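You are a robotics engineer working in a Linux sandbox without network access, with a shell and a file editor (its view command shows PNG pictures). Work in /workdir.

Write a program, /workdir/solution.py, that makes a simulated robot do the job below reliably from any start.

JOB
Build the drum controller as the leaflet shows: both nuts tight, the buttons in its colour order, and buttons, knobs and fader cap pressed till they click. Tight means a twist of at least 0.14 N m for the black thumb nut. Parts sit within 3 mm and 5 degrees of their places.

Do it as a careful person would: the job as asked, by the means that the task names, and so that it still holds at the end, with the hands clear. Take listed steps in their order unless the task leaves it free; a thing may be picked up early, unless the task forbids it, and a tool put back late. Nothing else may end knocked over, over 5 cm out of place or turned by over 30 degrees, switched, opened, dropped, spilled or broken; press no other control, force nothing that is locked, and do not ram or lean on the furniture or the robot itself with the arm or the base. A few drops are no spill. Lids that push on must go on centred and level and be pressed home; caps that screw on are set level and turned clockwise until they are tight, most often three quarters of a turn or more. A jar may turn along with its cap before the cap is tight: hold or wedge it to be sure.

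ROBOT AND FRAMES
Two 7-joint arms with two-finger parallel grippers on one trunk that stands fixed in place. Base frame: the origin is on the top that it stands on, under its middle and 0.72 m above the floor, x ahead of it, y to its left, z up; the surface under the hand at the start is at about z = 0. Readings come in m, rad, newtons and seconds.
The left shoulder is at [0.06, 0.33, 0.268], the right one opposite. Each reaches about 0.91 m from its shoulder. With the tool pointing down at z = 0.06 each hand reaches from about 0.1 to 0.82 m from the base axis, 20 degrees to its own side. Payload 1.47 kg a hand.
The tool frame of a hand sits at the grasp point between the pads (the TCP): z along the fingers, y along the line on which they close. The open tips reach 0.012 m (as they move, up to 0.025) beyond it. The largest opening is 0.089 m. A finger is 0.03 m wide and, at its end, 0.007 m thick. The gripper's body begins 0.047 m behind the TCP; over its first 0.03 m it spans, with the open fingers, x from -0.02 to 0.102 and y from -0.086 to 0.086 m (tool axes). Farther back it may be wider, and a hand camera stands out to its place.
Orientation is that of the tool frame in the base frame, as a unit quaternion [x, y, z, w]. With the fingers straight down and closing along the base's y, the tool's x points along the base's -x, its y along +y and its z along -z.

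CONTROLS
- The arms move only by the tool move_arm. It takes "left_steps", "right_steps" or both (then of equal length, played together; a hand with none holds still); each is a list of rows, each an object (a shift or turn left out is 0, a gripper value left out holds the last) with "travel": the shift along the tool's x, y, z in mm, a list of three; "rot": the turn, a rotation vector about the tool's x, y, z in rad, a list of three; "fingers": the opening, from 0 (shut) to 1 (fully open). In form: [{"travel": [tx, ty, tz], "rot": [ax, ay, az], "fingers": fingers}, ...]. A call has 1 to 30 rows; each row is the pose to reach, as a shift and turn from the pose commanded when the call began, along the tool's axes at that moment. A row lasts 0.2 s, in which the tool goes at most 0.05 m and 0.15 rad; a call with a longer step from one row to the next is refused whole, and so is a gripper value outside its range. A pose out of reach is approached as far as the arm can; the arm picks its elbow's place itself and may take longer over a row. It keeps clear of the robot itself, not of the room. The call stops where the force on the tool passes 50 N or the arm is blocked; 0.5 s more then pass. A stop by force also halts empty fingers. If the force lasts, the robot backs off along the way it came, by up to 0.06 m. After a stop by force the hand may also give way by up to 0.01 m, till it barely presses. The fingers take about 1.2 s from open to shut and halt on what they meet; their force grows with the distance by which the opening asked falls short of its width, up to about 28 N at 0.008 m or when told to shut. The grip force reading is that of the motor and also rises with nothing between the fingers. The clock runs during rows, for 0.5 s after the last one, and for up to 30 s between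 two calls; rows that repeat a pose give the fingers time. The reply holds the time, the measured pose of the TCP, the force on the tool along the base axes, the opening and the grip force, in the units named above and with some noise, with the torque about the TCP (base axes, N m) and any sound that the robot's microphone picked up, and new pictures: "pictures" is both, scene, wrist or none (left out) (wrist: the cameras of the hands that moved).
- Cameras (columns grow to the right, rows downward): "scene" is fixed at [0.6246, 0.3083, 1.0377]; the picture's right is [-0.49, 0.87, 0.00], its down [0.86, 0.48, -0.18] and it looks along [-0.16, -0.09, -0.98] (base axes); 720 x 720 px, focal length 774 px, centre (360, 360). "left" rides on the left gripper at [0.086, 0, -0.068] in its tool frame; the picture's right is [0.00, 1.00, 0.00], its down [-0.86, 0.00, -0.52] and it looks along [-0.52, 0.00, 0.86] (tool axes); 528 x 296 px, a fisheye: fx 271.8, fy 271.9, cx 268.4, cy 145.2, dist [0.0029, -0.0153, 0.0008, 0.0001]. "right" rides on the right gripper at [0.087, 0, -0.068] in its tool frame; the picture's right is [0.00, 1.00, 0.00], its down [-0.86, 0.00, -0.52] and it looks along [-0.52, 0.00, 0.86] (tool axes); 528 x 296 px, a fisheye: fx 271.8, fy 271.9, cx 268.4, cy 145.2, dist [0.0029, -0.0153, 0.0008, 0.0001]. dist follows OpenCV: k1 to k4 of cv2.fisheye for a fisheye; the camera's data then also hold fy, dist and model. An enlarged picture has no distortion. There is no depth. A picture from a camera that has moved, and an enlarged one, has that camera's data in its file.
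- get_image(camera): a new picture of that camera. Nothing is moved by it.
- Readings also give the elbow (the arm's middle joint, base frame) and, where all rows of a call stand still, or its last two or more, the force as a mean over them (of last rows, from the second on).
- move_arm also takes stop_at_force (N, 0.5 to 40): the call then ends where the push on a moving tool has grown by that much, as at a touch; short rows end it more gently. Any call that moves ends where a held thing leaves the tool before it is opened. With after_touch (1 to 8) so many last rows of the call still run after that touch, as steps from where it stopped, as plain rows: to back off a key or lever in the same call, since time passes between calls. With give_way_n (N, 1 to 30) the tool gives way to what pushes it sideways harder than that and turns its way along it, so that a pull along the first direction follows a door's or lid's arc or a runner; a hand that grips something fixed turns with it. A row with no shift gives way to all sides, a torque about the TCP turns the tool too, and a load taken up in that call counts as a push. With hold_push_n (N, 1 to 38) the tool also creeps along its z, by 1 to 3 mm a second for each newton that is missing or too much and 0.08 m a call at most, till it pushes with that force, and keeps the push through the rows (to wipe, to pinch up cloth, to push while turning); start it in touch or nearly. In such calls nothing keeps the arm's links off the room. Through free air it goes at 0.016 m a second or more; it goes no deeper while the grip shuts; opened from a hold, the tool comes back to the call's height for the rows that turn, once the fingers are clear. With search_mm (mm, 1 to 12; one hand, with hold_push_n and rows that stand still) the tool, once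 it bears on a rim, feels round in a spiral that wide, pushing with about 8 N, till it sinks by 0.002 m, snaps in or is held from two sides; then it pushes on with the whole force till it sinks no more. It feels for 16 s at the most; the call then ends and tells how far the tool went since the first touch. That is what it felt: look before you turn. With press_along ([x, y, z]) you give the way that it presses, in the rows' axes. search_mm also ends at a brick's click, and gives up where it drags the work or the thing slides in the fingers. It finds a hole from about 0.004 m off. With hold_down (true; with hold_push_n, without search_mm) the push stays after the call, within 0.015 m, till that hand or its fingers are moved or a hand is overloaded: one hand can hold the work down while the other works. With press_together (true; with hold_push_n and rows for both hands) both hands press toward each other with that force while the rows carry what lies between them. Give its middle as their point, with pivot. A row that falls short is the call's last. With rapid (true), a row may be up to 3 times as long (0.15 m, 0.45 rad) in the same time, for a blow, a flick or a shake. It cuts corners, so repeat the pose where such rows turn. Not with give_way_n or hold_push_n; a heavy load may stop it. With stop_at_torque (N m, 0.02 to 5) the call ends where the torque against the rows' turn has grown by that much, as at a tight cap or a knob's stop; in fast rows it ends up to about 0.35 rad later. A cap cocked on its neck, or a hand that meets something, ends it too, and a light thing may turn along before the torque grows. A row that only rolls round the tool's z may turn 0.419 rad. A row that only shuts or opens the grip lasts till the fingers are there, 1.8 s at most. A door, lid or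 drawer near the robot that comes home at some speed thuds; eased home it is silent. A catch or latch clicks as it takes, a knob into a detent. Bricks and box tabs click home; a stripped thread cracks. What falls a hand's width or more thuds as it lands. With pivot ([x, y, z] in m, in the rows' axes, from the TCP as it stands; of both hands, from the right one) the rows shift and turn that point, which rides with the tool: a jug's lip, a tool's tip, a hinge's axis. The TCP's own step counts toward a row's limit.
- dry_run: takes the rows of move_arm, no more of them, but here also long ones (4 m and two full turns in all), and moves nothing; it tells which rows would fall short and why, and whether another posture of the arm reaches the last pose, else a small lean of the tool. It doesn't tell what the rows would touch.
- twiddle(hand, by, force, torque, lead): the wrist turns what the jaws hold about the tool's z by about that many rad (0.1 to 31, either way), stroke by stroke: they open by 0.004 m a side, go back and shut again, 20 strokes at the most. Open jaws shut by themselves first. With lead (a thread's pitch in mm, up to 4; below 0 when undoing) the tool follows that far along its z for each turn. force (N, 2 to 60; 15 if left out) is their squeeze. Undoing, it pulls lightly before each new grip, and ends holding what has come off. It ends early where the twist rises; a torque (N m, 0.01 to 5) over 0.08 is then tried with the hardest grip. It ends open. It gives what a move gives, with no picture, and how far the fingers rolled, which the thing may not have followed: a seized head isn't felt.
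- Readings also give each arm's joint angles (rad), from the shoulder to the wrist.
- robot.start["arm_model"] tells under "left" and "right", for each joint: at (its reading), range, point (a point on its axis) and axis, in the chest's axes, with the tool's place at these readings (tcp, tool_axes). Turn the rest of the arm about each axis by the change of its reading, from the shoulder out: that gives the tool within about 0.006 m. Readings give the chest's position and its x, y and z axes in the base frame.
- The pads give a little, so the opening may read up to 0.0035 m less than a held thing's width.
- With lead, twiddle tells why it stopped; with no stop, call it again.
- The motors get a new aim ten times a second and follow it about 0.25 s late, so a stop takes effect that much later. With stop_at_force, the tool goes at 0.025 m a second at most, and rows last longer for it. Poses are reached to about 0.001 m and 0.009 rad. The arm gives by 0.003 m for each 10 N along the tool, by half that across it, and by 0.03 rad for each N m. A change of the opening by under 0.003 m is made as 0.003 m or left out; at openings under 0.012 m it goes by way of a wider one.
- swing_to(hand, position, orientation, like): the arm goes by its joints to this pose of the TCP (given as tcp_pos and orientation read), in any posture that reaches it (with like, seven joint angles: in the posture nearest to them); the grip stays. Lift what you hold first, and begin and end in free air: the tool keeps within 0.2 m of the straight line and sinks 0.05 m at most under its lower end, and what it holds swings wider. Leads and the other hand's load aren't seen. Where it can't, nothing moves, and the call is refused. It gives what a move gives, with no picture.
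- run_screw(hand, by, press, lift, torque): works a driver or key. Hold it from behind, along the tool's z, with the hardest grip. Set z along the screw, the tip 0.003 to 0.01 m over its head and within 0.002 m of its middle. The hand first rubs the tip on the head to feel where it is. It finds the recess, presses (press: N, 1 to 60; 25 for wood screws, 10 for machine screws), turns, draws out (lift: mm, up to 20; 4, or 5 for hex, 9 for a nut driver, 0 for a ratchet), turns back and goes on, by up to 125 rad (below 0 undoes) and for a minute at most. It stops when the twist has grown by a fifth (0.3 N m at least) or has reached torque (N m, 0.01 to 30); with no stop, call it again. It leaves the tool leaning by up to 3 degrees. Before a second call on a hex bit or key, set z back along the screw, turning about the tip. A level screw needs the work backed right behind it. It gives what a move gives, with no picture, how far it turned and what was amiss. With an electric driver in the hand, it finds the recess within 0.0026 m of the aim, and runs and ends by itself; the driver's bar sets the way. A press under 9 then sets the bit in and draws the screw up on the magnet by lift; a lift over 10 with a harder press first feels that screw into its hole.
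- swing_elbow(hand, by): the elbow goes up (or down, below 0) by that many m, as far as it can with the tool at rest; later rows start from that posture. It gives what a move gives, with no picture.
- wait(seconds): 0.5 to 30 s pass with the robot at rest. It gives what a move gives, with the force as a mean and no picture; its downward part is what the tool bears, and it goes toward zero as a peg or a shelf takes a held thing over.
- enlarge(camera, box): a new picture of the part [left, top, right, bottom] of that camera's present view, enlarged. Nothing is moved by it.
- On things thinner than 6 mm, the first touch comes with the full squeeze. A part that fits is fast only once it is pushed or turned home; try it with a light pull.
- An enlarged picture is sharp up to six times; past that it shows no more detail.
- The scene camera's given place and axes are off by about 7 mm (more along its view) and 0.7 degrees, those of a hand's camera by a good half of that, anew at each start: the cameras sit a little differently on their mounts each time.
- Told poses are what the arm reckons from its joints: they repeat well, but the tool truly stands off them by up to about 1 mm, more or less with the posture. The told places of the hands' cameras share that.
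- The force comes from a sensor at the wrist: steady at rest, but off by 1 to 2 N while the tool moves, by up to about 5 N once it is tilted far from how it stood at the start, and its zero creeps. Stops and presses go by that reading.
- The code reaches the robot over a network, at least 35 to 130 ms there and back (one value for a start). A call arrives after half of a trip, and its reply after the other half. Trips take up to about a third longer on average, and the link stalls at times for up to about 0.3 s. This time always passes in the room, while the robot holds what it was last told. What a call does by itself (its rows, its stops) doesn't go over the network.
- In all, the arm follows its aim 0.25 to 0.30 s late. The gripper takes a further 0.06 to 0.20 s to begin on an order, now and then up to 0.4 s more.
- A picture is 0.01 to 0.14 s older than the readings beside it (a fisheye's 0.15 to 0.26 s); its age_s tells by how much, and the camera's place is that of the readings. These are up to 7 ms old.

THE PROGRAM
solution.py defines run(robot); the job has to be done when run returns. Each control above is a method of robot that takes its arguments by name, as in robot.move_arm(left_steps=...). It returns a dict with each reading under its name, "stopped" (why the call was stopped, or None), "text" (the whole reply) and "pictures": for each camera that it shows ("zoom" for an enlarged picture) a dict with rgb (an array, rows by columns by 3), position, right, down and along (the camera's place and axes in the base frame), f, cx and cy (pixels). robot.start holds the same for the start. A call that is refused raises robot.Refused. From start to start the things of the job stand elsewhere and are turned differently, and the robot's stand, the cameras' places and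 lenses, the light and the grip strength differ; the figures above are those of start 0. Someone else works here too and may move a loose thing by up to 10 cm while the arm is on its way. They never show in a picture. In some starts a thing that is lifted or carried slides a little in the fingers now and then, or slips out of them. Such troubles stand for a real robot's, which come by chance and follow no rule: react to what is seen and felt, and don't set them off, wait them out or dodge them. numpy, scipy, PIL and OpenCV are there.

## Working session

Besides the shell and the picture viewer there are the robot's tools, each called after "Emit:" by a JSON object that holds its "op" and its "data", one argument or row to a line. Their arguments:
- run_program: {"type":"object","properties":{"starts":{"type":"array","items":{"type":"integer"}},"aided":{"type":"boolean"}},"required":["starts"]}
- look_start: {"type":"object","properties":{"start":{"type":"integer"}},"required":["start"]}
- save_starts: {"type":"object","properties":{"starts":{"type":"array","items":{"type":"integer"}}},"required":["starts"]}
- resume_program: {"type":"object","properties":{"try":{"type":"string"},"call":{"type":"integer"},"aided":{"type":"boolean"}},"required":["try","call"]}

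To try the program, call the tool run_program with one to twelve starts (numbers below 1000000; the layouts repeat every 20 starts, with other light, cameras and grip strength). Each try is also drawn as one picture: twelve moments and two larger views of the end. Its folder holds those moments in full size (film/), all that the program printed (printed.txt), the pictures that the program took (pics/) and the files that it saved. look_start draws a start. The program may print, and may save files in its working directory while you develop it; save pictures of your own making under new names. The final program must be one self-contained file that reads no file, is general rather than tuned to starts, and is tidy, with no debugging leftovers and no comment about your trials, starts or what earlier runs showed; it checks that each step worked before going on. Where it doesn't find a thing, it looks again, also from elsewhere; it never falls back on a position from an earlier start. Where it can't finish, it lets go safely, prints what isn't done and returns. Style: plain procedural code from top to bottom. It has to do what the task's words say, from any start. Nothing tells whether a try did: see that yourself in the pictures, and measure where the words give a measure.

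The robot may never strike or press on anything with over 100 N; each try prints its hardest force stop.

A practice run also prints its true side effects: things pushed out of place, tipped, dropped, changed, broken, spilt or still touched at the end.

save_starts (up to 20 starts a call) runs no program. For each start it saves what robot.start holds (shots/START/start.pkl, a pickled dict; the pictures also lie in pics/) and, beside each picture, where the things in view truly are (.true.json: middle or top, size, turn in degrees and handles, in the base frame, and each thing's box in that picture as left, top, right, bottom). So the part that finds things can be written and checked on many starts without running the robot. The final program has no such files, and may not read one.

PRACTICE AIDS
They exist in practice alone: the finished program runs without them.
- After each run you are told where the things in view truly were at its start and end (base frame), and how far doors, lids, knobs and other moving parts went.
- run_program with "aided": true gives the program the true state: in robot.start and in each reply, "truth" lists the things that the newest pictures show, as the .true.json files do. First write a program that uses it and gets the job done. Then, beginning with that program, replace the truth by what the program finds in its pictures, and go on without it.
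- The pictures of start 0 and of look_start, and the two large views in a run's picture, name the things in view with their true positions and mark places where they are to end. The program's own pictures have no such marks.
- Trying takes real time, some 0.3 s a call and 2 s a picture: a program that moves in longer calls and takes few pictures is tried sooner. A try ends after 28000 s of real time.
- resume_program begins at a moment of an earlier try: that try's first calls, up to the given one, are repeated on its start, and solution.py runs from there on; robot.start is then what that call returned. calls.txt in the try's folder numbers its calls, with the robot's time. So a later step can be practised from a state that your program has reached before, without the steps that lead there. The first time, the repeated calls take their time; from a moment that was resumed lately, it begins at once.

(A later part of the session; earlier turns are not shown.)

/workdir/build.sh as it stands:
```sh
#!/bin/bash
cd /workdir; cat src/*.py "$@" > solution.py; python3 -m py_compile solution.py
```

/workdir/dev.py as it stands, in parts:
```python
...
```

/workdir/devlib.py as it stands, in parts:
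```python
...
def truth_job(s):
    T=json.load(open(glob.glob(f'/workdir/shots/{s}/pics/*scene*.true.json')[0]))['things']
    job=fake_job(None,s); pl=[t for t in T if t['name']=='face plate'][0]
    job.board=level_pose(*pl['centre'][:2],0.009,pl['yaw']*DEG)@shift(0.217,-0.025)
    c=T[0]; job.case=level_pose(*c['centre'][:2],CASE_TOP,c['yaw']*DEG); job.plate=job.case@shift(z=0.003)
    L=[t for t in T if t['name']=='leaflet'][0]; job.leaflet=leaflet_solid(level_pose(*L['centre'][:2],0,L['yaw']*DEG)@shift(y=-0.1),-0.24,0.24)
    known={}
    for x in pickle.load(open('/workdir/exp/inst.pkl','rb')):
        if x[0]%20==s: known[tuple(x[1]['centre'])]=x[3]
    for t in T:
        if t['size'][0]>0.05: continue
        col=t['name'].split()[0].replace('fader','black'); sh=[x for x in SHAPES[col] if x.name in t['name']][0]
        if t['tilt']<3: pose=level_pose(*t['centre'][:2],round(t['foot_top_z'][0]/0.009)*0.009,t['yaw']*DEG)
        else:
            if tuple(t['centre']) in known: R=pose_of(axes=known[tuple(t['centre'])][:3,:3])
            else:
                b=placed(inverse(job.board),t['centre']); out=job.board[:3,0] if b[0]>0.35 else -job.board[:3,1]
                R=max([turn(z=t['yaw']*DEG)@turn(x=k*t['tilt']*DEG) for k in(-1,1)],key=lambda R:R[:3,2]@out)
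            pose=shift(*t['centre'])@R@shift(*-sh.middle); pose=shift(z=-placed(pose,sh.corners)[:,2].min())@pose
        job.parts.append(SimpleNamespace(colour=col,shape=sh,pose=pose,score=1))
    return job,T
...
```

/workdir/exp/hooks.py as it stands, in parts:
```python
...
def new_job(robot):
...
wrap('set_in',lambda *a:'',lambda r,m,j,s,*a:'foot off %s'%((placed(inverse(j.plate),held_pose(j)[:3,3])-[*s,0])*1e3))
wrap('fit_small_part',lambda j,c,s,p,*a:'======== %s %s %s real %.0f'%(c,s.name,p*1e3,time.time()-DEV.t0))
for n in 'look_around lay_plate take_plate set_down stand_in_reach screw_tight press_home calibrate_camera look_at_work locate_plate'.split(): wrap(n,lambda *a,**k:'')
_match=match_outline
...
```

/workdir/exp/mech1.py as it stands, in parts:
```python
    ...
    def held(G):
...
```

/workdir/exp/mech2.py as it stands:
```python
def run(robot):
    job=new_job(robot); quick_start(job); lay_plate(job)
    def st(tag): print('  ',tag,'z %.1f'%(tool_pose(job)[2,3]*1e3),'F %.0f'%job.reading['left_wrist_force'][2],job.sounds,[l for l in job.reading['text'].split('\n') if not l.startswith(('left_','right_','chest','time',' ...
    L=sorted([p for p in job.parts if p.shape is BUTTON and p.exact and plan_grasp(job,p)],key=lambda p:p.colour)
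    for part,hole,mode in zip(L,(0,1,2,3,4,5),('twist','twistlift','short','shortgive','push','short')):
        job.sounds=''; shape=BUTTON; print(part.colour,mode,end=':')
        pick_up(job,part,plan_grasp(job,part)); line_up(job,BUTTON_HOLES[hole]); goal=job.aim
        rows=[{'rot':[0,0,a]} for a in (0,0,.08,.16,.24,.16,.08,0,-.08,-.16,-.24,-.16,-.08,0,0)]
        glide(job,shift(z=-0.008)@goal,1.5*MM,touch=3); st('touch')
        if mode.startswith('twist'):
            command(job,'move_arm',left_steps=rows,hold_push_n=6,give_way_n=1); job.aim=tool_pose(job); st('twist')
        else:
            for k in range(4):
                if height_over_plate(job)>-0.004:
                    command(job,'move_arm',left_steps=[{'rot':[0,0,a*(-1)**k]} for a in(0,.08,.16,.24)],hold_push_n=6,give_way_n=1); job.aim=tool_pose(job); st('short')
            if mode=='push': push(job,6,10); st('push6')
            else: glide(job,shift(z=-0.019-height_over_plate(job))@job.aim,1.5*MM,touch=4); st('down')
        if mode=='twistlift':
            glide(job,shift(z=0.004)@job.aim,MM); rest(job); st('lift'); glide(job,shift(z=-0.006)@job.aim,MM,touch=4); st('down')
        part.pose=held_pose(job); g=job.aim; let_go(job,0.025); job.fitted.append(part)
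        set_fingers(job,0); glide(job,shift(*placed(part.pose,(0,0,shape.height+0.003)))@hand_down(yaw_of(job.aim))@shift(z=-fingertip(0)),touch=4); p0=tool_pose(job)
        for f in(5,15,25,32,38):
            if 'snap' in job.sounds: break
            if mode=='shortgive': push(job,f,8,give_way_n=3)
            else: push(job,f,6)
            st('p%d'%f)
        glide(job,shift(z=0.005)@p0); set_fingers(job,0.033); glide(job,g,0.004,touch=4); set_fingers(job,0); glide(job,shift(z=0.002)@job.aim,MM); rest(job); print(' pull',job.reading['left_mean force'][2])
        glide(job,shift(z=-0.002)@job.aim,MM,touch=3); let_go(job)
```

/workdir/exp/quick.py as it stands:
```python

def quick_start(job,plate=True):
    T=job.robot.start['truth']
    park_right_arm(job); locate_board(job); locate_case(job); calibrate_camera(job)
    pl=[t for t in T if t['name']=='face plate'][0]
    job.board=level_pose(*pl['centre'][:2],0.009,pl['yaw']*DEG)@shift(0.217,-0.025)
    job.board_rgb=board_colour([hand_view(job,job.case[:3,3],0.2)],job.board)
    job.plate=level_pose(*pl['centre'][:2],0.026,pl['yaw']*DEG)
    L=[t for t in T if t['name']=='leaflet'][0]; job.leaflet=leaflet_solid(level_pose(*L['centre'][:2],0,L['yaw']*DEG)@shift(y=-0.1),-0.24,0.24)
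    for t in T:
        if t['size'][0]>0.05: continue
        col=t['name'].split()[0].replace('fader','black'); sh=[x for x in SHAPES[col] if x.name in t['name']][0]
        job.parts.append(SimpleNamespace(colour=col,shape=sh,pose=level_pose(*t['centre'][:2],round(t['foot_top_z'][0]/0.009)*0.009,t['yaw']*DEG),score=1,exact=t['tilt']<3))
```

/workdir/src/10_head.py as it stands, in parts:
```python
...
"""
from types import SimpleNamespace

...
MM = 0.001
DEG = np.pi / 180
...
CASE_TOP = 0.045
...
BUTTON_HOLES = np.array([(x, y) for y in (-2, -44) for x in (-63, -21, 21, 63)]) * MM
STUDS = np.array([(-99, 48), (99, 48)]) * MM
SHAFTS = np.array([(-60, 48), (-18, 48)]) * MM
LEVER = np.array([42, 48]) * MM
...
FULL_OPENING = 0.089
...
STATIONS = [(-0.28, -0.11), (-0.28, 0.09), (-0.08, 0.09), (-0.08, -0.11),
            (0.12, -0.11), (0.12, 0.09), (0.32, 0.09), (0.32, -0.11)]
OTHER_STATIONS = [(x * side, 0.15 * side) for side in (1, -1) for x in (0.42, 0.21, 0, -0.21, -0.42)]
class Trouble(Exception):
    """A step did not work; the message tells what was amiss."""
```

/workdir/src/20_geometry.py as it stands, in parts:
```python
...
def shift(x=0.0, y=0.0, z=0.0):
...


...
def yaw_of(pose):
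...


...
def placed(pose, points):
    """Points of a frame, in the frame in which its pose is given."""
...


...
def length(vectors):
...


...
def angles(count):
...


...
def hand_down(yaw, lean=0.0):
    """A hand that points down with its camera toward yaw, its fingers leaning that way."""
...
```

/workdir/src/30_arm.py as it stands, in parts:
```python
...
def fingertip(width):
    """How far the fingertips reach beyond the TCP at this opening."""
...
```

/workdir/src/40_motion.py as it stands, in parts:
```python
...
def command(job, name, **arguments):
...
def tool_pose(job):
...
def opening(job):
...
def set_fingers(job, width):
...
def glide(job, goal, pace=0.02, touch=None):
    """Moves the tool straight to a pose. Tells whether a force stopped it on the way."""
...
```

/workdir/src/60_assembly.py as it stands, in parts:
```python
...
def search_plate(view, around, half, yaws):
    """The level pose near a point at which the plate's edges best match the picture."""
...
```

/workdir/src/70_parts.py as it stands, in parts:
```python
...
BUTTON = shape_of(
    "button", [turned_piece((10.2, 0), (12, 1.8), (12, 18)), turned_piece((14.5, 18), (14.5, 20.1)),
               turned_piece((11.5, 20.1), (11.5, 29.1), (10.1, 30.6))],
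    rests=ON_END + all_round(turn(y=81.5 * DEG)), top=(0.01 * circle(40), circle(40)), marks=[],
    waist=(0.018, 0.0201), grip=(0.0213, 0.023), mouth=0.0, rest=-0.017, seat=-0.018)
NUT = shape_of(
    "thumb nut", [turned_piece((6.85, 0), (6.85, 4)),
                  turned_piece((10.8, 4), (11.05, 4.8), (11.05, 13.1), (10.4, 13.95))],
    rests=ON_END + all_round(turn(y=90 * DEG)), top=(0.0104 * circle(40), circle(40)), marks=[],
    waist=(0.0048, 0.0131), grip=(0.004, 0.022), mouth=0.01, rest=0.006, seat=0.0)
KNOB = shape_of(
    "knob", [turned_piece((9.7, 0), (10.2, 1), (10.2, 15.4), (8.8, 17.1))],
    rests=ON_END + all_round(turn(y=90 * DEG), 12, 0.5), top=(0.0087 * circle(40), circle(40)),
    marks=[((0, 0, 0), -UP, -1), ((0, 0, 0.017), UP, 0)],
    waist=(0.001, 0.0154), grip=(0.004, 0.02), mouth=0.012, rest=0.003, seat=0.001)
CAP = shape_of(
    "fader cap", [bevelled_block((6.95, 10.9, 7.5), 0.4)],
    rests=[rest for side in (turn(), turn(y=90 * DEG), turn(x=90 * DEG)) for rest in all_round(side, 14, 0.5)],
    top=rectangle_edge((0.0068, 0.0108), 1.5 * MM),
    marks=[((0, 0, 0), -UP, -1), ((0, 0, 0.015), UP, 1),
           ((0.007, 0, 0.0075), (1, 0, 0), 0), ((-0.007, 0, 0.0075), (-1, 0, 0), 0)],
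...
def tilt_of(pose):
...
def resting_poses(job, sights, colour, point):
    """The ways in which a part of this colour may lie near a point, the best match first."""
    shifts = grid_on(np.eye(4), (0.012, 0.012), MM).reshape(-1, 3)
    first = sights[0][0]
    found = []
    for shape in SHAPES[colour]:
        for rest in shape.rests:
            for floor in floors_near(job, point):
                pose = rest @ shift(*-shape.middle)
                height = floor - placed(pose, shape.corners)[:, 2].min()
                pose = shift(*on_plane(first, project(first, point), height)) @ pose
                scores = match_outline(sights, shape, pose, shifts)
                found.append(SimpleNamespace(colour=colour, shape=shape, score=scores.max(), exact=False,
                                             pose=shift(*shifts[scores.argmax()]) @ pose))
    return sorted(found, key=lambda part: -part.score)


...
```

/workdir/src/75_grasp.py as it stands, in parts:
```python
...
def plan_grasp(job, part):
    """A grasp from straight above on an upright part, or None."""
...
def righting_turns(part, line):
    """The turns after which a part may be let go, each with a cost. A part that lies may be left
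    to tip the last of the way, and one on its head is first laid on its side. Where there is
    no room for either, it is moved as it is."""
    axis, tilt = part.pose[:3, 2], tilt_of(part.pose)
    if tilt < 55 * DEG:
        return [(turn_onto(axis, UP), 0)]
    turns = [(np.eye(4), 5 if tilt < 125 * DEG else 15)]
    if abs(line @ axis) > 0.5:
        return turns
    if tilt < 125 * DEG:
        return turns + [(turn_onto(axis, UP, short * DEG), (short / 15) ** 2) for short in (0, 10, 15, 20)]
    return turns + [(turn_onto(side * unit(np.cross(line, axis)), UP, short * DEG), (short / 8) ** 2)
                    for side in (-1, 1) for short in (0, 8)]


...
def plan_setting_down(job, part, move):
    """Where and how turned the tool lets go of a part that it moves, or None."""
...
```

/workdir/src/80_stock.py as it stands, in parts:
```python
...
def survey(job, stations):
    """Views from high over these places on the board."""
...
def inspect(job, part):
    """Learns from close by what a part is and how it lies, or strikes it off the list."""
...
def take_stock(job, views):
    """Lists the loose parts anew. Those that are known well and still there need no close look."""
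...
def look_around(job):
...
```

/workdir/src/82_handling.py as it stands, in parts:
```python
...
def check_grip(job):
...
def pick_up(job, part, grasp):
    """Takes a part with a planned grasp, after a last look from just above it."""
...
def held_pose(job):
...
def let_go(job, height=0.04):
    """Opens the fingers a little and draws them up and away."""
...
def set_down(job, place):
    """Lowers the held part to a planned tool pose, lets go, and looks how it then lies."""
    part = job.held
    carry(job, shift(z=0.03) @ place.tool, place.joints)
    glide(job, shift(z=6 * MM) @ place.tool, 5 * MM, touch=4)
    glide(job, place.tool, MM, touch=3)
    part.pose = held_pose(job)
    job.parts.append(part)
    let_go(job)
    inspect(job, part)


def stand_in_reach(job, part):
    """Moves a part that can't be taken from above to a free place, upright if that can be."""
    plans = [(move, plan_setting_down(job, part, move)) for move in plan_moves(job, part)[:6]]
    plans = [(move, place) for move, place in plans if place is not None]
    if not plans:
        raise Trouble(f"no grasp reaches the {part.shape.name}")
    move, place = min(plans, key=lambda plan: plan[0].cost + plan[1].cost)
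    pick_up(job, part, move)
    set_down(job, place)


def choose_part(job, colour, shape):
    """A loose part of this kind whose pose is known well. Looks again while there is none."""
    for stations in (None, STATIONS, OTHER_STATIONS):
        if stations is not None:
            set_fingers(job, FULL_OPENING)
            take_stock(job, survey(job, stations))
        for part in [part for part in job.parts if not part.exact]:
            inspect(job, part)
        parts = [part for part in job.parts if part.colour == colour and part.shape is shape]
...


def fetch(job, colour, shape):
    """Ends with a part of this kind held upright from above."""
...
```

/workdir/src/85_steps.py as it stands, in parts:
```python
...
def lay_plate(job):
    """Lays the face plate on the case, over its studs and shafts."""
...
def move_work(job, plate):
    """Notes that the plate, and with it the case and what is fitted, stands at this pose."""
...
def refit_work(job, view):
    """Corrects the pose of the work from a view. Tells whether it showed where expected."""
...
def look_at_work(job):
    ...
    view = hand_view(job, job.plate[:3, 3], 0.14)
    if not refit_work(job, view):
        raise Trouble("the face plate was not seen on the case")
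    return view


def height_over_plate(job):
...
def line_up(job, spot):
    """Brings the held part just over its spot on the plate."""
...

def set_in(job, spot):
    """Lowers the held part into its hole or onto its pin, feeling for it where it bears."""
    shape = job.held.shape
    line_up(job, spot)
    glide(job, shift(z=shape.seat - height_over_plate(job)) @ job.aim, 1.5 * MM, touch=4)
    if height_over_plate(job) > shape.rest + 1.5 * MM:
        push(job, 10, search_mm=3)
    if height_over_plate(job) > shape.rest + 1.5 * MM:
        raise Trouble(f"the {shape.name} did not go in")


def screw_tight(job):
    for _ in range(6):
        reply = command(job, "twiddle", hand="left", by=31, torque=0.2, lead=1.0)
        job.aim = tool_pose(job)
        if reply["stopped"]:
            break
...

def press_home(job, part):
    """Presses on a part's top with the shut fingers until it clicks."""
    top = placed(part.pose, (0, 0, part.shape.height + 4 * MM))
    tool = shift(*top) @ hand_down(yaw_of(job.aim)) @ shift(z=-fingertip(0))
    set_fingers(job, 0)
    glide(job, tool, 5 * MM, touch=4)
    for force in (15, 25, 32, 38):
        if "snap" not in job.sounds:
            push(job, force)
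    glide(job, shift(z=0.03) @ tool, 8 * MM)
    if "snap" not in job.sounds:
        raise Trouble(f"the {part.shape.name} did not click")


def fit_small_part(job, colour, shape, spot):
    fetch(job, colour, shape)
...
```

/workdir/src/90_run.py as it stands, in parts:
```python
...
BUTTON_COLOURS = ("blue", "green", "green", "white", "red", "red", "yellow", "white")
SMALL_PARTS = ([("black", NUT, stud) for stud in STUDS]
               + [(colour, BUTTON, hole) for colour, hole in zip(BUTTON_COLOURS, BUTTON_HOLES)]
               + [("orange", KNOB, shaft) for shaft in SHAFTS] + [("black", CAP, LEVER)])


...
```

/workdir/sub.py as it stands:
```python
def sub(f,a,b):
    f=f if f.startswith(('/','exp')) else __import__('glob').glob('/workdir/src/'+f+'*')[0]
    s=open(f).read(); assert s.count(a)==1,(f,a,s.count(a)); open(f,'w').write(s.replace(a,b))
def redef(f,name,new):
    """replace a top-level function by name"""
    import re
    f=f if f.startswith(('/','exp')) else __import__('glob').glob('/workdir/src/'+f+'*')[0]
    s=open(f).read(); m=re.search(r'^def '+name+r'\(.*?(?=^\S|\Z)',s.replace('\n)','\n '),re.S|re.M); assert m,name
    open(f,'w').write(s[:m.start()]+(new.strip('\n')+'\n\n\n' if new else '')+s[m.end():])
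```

```bash
cd /workdir && for r in 20 3; do grep look_in_hand runs/015_start$r/log.txt | head -4| cut -c1-150; done; tail -n 32 runs/016_start20/log.txt | head -14 | cut -c1-150
python3 - <<'E'
from sub import *
f='exp/mech2.py'
sub(f,"job.sounds,[l for l in job.reading['text'].split('\\n') if not l.startswith(('left_','right_','chest','time','stopped'))] or '',","job.sounds,")
sub(f,"('twist','twistlift','short','shortgive','push','short')","('shortgive','twist','twist','short','shortgive')")
sub(f,"pick_up(job,part,plan_grasp(job,part)); line_up","try: pick_up(job,part,plan_grasp(job,part))\n        except Trouble: print('moved'); continue\n        line_up")
sub(f,"glide(job,shift(z=-0.008)@goal,1.5*MM,touch=3)","goal=shift(0.0012)@goal; glide(job,goal); glide(job,shift(z=-0.008)@goal,1.5*MM,touch=3)")
sub(f,"        part.pose=held_pose(job);","        print([t['foot_top_z'] for t in job.robot.get_image(camera='left')['truth'] if length(t['centre'][:2]-goal[:2,3])<0.01 and 'button' in t['name']],end='')\n        part.pose=held_pose(job);")
E
./build.sh exp/quick.py exp/mech2.py exp/hooks.py
```

```text
  84  113.8  look_in_hand -> [-0.01 -0.06 -0.07] [-0.   -0.63  0.  ] [blue drum button e[ 0.06 -0.7   0.07] t0]
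  94  127.8  look_in_hand -> [ 0.07  0.01 -0.03] [-0.01 -0.13 -0.  ] [blue drum button e[-0.02 -0.34 -0.49] t0]
 102  139.7  look_in_hand -> [ 0.02 -0.01 -0.  ] [-0.01  0.17 -0.  ] [blue drum button e[ 0.31 -0.08  0.02] t0]
 110  151.5  look_in_hand -> [-0.06  0.01 -0.  ] [-0.01 -0.17 -0.  ] [blue drum button e[ 0.37 -0.18  0.22] t0]
  76   97.4  look_in_hand -> [-0.2  -0.06 -0.02] [ 0.   -0.09 -0.  ] [blue drum button e[-0.13 -0.06  0.12] t0]
  86  110.7  look_in_hand -> [-0.05  0.01 -0.02] [-0.01  0.05 -0.  ] [blue drum button e[ 0.72 -0.46 -0.06] t0]
  93  120.2  look_in_hand -> [ 0. -0. -0.] [-0.01 -0.   -0.  ] [blue drum button e[0.52 0.13 0.04] t0]
 101  131.6  look_in_hand -> [-0.05 -0.04 -0.02] [ 0.   -0.03 -0.  ] [blue drum button e[ 0.27  0.   -0.05] t0]
  74  107.8  * move_arm {'hold_push_n': 25} tcp [574.3 130.1  85. ] F [-13.2, 5.6, 24.3] w 0.0  snap 
  83  122.2  pick_up green button [384. 289.  24.] t0 s1.00 [green drum button e[0.  0.  0.3] t0] lean 0 w23 cost 0.0 drop 0.0 right 0
  87  127.3   score in pick_up 0.94
  90  132.8  pick_up -> w 22.9
  93  136.7  look_in_hand -> [-0.08  0.09 -0.1 ] [-0.  -0.7 -0. ] [green drum button e[-0.58  0.03 -0.5 ] t0]
  94  136.7  fit_plate -> 1.00 [-0.49 -0.85  0.42] [ 0.    0.   -0.27]
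  97  139.9  * move_arm {'stop_at_force': 3} tcp [532.2 134.   92.1] F [-0.1, 0.3, 0.0] w 0.0229   stopped in row 6 (left hand): the force on the tool
  98  141.8  * move_arm {'hold_push_n': 6} tcp [532.4 133.3  77.4] F [-0.5, 0.5, 5.3] w 0.0229   
 101  148.6  * move_arm {'stop_at_force': 4} tcp [531.6 133.8  77.6] F [-0.1, 0.2, -0.1] w 0.0229   stopped in row 3 (left hand): the force on the too
 106  155.0  * move_arm {'hold_push_n': 5} tcp [531.6 133.3  86.3] F [-1.9, 0.3, 5.5] w 0.0   
 107  156.8  * move_arm {'hold_push_n': 15} tcp [532.6 132.9  85.8] F [-5.4, 2.4, 14.4] w 0.0   
 108  158.6  * move_arm {'hold_push_n': 25} tcp [532.7 132.8  85.7] F [-10.5, 4.6, 24.0] w 0.0   
 109  160.4  * move_arm {'hold_push_n': 32} tcp [532.8 133.2  84.8] F [-14.6, 6.7, 31.7] w 0.0  snap 
 112  164.9  * move_arm {'stop_at_force': 4} tcp [529.9 134.5  73.2] F [0.2, 0.0, 1.1] w 0.0328   stopped in row 2 (left hand): the force on the tool 
```

Emit:
{"op": "run_program", "data": {
  "starts": [20,3],
  "aided": true
}}

```text
start 20: the program ran to its end; ended at 333 s after 235 calls; force stops 1, the hardest at 50 N; side effects: none; picture: runs/017_start20/film.png
truly, at the start (base frame, m): controller case middle [0.51, 0.133, 0.035], turned 175.0 degrees; face plate middle [0.771, 0.11, 0.038], turned 175.0 degrees; black thumb nut middle [0.325, 0.337, 0.011], turned 176.0 degrees; black thumb nut middle [0.352, 0.123, 0.016], turned 65.0 degrees; red drum button middle [0.467, 0.297, 0.024], turned -108.0 degrees; red drum button middle [0.797, 0.262, 0.024], turned -152.0 degrees; yellow drum button middle [0.308, 0.209, 0.024], turned 6.0 degrees; white drum button middle [0.642, 0.274, 0.024], turned 155.0 degrees; blue drum button middle [0.588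, 0.287, 0.024], turned 10.0 degrees; green drum button middle [0.384, 0.289, 0.024], turned 21.0 degrees; green drum button middle [0.694, 0.278, 0.024], turned -141.0 degrees; white drum button middle [0.512, 0.267, 0.024], turned 175.0 degrees; orange encoder knob middle [0.208, 0.117, 0.018], turned 126.0 degrees; orange encoder knob middle [0.236, 0.231, 0.018], turned 108.0 degrees; fader cap middle [0.355, 0.04, 0.017], turned -129.0 degrees; leaflet middle [0.387, -0.169, 0.133], turned 169.0 degrees
truly, at the end (base frame, m): controller case middle [0.509, 0.134, 0.035], turned 175.0 degrees; face plate middle [0.51, 0.134, 0.06], turned 175.0 degrees; black thumb nut middle [0.325, 0.337, 0.011], turned 176.0 degrees; black thumb nut middle [0.352, 0.123, 0.016], turned 65.0 degrees; red drum button middle [0.447, 0.142, 0.045], turned -113.0 degrees; red drum button middle [0.798, 0.261, 0.024], turned -152.0 degrees; yellow drum button middle [0.309, 0.209, 0.024], turned 6.0 degrees; white drum button middle [0.576, 0.173, 0.045], turned 66.0 degrees; blue drum button middle [0.573, 0.131, 0.045], turned -97.0 degrees; green drum button middle [0.531, 0.135, 0.045], turned -63.0 degrees; green drum button middle [0.489, 0.138, 0.045], turned -154.0 degrees; white drum button middle [0.512, 0.266, 0.024], turned 175.0 degrees; orange encoder knob middle [0.208, 0.116, 0.018], turned 126.0 degrees; orange encoder knob middle [0.236, 0.23, 0.018], turned 108.0 degrees; blue work board middle [0.558, 0.154, 0.012], turned 175.0 degrees; leaflet middle [0.387, -0.169, 0.133], turned 169.0 degrees
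blue shortgive:   touch z 93.7 F 0 ;   short z 89.7 F -0 ;   down z 78.0 F 3 ;[[0.031, 0.062]]   p5 z 86.1 F 5 ;   p15 z 85.9 F 16 ;   p25 z 85.7 F 25 ;   p32 z 84.8 F 32 snap; pull -1.9
green twist:   touch z 93.8 F -0 ;   twist z 77.5 F 5 ;[[0.031, 0.062]]   p5 z 86.1 F 4 ;   p15 z 85.7 F 14 ;   p25 z 85.6 F 24 ;   p32 z 84.6 F 33 snap; pull -2.31
green twist:   touch z 92.9 F 0 ;   twist z 77.3 F 7 ;[[0.031, 0.062]]   p5 z 86.0 F 4 ;   p15 z 85.7 F 14 ;   p25 z 84.7 F 25 snap; pull 2.0
red short:   touch z 92.7 F 0 ;   short z 90.7 F 0 ;   short z 82.2 F -0 ;   down z 76.5 F 0 ;[[0.03, 0.061]]   p5 z 84.9 F 4 ;   p15 z 84.8 F 15 ;   p25 z 84.7 F 25 ;   p32 z 84.7 F 32 ;   p38 z 84.6 F 38 ; pull -0.04
white shortgive:   touch z 94.2 F 0 ;   short z 90.2 F -0 ;   short z 80.2 F 0 ;   down z 76.3 F 2 ;[[0.03, 0.061]]   p5 z 85.0 F 5 ;   p15 z 84.9 F 16 ;   p25 z 84.8 F 26 ;   p32 z 84.7 F 31 ;   p38 z 84.6 F 37 ; pull -0.1

start 3: the program ran to its end; ended at 329 s after 246 calls; force stops 0; side effects: none; picture: runs/017_start3/film.png
truly, at the start (base frame, m): controller case middle [0.513, 0.127, 0.035], turned 174.0 degrees; face plate middle [0.773, 0.098, 0.038], turned 174.0 degrees; black thumb nut middle [0.335, 0.265, 0.016], turned -47.0 degrees; black thumb nut middle [0.193, 0.22, 0.007], turned 104.0 degrees; red drum button middle [0.479, 0.254, 0.024], turned 0.0 degrees; red drum button middle [0.864, 0.199, 0.024], turned -162.0 degrees; yellow drum button middle [0.217, 0.129, 0.024], turned 165.0 degrees; white drum button middle [0.752, 0.244, 0.024], turned 68.0 degrees; blue drum button middle [0.577, 0.254, 0.024], turned 174.0 degrees; green drum button middle [0.273, 0.183, 0.024], turned -173.0 degrees; green drum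 button middle [0.68, 0.256, 0.024], turned -10.0 degrees; white drum button middle [0.23, 0.276, 0.024], turned 55.0 degrees; orange encoder knob middle [0.374, 0.182, 0.018], turned -156.0 degrees; orange encoder knob middle [0.27, 0.321, 0.018], turned 110.0 degrees; fader cap middle [0.442, 0.03, 0.017], turned 47.0 degrees; leaflet middle [0.481, -0.151, 0.133], turned -179.0 degrees
truly, at the end (base frame, m): controller case middle [0.511, 0.128, 0.035], turned 174.0 degrees; face plate middle [0.51, 0.128, 0.06], turned 175.0 degrees; black thumb nut middle [0.335, 0.265, 0.016], turned -47.0 degrees; black thumb nut middle [0.193, 0.22, 0.007], turned 104.0 degrees; red drum button middle [0.448, 0.136, 0.045], turned -20.0 degrees; red drum button middle [0.864, 0.199, 0.024], turned -162.0 degrees; white drum button middle [0.577, 0.166, 0.045], turned -30.0 degrees; blue drum button middle [0.573, 0.124, 0.045], turned 71.0 degrees; green drum button middle [0.531, 0.128, 0.045], turned 134.0 degrees; green drum button middle [0.489, 0.132, 0.045], turned -14.0 degrees; orange encoder knob middle [0.375, 0.182, 0.018], turned -156.0 degrees; orange encoder knob middle [0.27, 0.32, 0.018], turned 110.0 degrees; fader cap middle [0.442, 0.03, 0.017], turned 47.0 degrees; blue work board middle [0.561, 0.147, 0.012], turned 174.0 degrees; leaflet middle [0.481, -0.151, 0.133], turned -179.0 degrees; creased tea towel middle [0.741, -0.694, 0.16], its own corners [[0.976, -0.565, 0.16], [0.557, -0.539, 0.16], [0.518, -0.808, 0.162], [0.938, -0.836, 0.16]], 100% lying open
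blue shortgive:   touch z 94.1 F 0 ;   short z 89.7 F 0 ;   down z 77.5 F 1 ;[[0.031, 0.062]]   p5 z 86.0 F 5 ;   p15 z 85.8 F 15 ;   p25 z 84.8 F 26 snap; pull -1.83
green twist:   touch z 93.9 F 0 ;   twist z 77.4 F 5 ;[[0.031, 0.062]]   p5 z 86.1 F 6 ;   p15 z 85.9 F 14 ;   p25 z 84.9 F 26 snap; pull 3.04
green twist:   touch z 92.9 F -0 ;   twist z 77.4 F 6 ;[[0.031, 0.062]]   p5 z 86.1 F 4 ;   p15 z 85.8 F 15 ;   p25 z 85.6 F 25 ;   p32 z 84.7 F 32 snap; pull -2.28
red short:   touch z 93.3 F 0 ;   short z 89.6 F -0 ;   down z 76.5 F 0 ;[[0.03, 0.061]]   p5 z 84.9 F 7 ;   p15 z 84.9 F 15 ;   p25 z 84.8 F 26 ;   p32 z 84.6 F 32 ;   p38 z 84.5 F 37 ; pull -0.01
white shortgive:   touch z 93.2 F 0 ;   short z 89.9 F 0 ;   down z 76.8 F 3 ;[[0.03, 0.061]]   p5 z 84.9 F 5 ;   p15 z 84.7 F 15 ;   p25 z 84.6 F 25 ;   p32 z 84.5 F 30 ;   p38 z 84.5 F 39 ; pull -1.89
```

```bash
cd /workdir
python3 - <<'E'
from sub import *
sub('75',"turns = [(np.eye(4), 5 if tilt < 125 * DEG else 15)]","turns = [(np.eye(4), 60 if part.moved else 15)]")
sub('70',"score=scores.max(), exact=False,","score=scores.max(), exact=False, moved=False,")
sub('82',"    part.pose = held_pose(job)\n    job.parts.append(part)","    part.pose, part.moved = held_pose(job), True\n    job.parts.append(part)")
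redef('82','choose_part','''
def kinds_of(parts):
    return Counter((part.colour, part.shape.name) for part in parts)


def choose_part(job, colour, shape):
    """A loose part of this kind whose pose is known well. Looks again while any is missing."""
    for stations in (None, STATIONS, OTHER_STATIONS):
        if stations is not None:
            set_fingers(job, FULL_OPENING)
            take_stock(job, survey(job, stations))
        for part in [part for part in job.parts if not part.exact]:
            inspect(job, part)
        if not kinds_of(PLACES) - kinds_of(job.parts + job.fitted):
            break
    parts = [part for part in job.parts if part.colour == colour and part.shape is shape]
    if not parts:
        raise Trouble(f"no {colour} {shape.name} was found")
    return min(parts, key=lambda part: tilt_of(part.pose) - part.score)
''')
sub('10','from types import','from collections import Counter\nfrom types import')
sub('82','''def stand_in_reach(''','''def put_aside(job):
    """Sets the held part down on a free place."""
    part = job.held
    part.pose = held_pose(job)
    move = SimpleNamespace(tool=tool_pose(job), width=opening(job), drop=0.0, righting=np.eye(4))
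    place = plan_setting_down(job, part, move)
    if place is None:
        raise Trouble(f"there is no place to set the {part.shape.name} down")
    set_down(job, place)


def stand_in_reach(''')
redef('85','push','''
def push(job, force, rolls=(0,) * 6, **manner):
    """Pushes along the tool with a force while the tool rolls through these angles."""
    command(job, "move_arm", left_steps=[{"rot": [0, 0, roll]} for roll in rolls], hold_push_n=force, **manner)
    job.aim = tool_pose(job)
''')
redef('85','set_in','''
def set_in(job, spot):
    """Lowers the held part into its hole or onto its pin. Where it bears on the rim, it is
    twisted to and fro, and failing that it feels for its way."""
    shape = job.held.shape
    line_up(job, spot)
    glide(job, shift(z=shape.seat - height_over_plate(job)) @ job.aim, 1.5 * MM, touch=3)
    twist = (0.04 if shape is CAP else 0.22) * np.sin(np.r_[0, angles(14), 0])
    for force, manner in ((6, {"rolls": twist.tolist(), "give_way_n": 1}), (10, {"search_mm": 4})):
        if height_over_plate(job) > shape.rest + 2 * MM:
            push(job, force, **manner)
            push(job, 1)
    check_grip(job)
    if height_over_plate(job) > shape.rest + 2 * MM:
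        raise Trouble(f"the {shape.name} did not go in")
''')
redef('85','press_home','''
def press_home(job, part):
    """Presses on a part's top with the shut fingers until it clicks."""
    top = placed(part.pose, (0, 0, part.shape.height + 4 * MM))
    tool = shift(*top) @ hand_down(yaw_of(job.aim)) @ shift(z=-fingertip(0))
    set_fingers(job, 0)
    glide(job, tool, 5 * MM, touch=4)
    for force in (8, 20, 30, 38, 38):
        if "snap" not in job.sounds:
            push(job, force, give_way_n=3)
    push(job, 1, give_way_n=1)
    glide(job, shift(z=0.03) @ tool, 8 * MM)
    if "snap" not in job.sounds:
        raise Trouble(f"the {part.shape.name} did not click")
''')
redef('85','fit_small_part','''
def fit_small_part(job, place):
    fetch(job, place.colour, place.shape)
    part = job.held
    job.sounds = ""
    set_in(job, place.spot)
    part.pose = job.plate @ shift(*place.spot, place.shape.seat)
    job.fitted.append(part)
    if place.shape is NUT:
        screw_tight(job)
    else:
        let_go(job, 0.025)
        press_home(job, part)


def recover(job):
    """After a mishap: frees the hand and looks how the work stands."""
    job.aim = tool_pose(job)
    if job.held is not None and opening(job) > 5 * MM:
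        glide(job, shift(z=0.03) @ job.aim, 4 * MM, touch=6)
        put_aside(job)
    else:
        let_go(job)
    if job.plate is not None and job.plate[2, 3] > CASE_TOP:
        look_at_work(job)
''')
sub('85','''    if not refit_work(job, view):
        raise Trouble("the face plate was not seen on the case")
''','''    if not refit_work(job, view):
        move_work(job, search_plate(view, job.plate[:3, 3], 0.11, yaw_of(job.plate) + np.radians(np.arange(-45, 46, 1.5))))
        if not refit_work(job, view):
            raise Trouble("the face plate was not seen on the case")
''')
sub('90','''SMALL_PARTS = ([("black", NUT, stud) for stud in STUDS]
               + [(colour, BUTTON, hole) for colour, hole in zip(BUTTON_COLOURS, BUTTON_HOLES)]
               + [("orange", KNOB, shaft) for shaft in SHAFTS] + [("black", CAP, LEVER)])
''','''PLACES = [SimpleNamespace(shape=shape, colour=colour, spot=spot)
          for shape, colours, spots in ((NUT, ["black"] * 2, STUDS), (BUTTON, BUTTON_COLOURS, BUTTON_HOLES),
                                        (KNOB, ["orange"] * 2, SHAFTS), (CAP, ["black"], [LEVER]))
          for colour, spot in zip(colours, spots)]
''')
redef('90','run','''
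def persist(job, step, *details):
    """Does a step, and after a mishap does it anew, a few times at most."""
    for attempt in range(4):
        try:
            if attempt > 0:
                recover(job)
            step(job, *details)
            return True
        except Trouble as trouble:
            print(f"Mishap: {trouble}.")
    return False


def run(robot):
    job = new_job(robot)
    look_around(job)
    lay_plate(job)
    for place in PLACES:
        persist(job, fit_small_part, place)
    set_fingers(job, FULL_OPENING)
    look_at_work(job)
''')
sub('exp/hooks.py',"lambda j,c,s,p,*a:'======== %s %s %s real %.0f'%(c,s.name,p*1e3,","lambda j,p,*a:'======== %s %s %s real %.0f'%(p.colour,p.shape.name,p.spot*1e3,")
sub('exp/hooks.py',"look_around lay_plate","recover put_aside look_around lay_plate")
sub('exp/quick.py',"score=1,","score=1,moved=False,")
sub('/workdir/devlib.py',"pose=pose,score=1)","pose=pose,score=1,moved=False,exact=True)")
E
./build.sh exp/hooks.py
```

```text
(no output)
```

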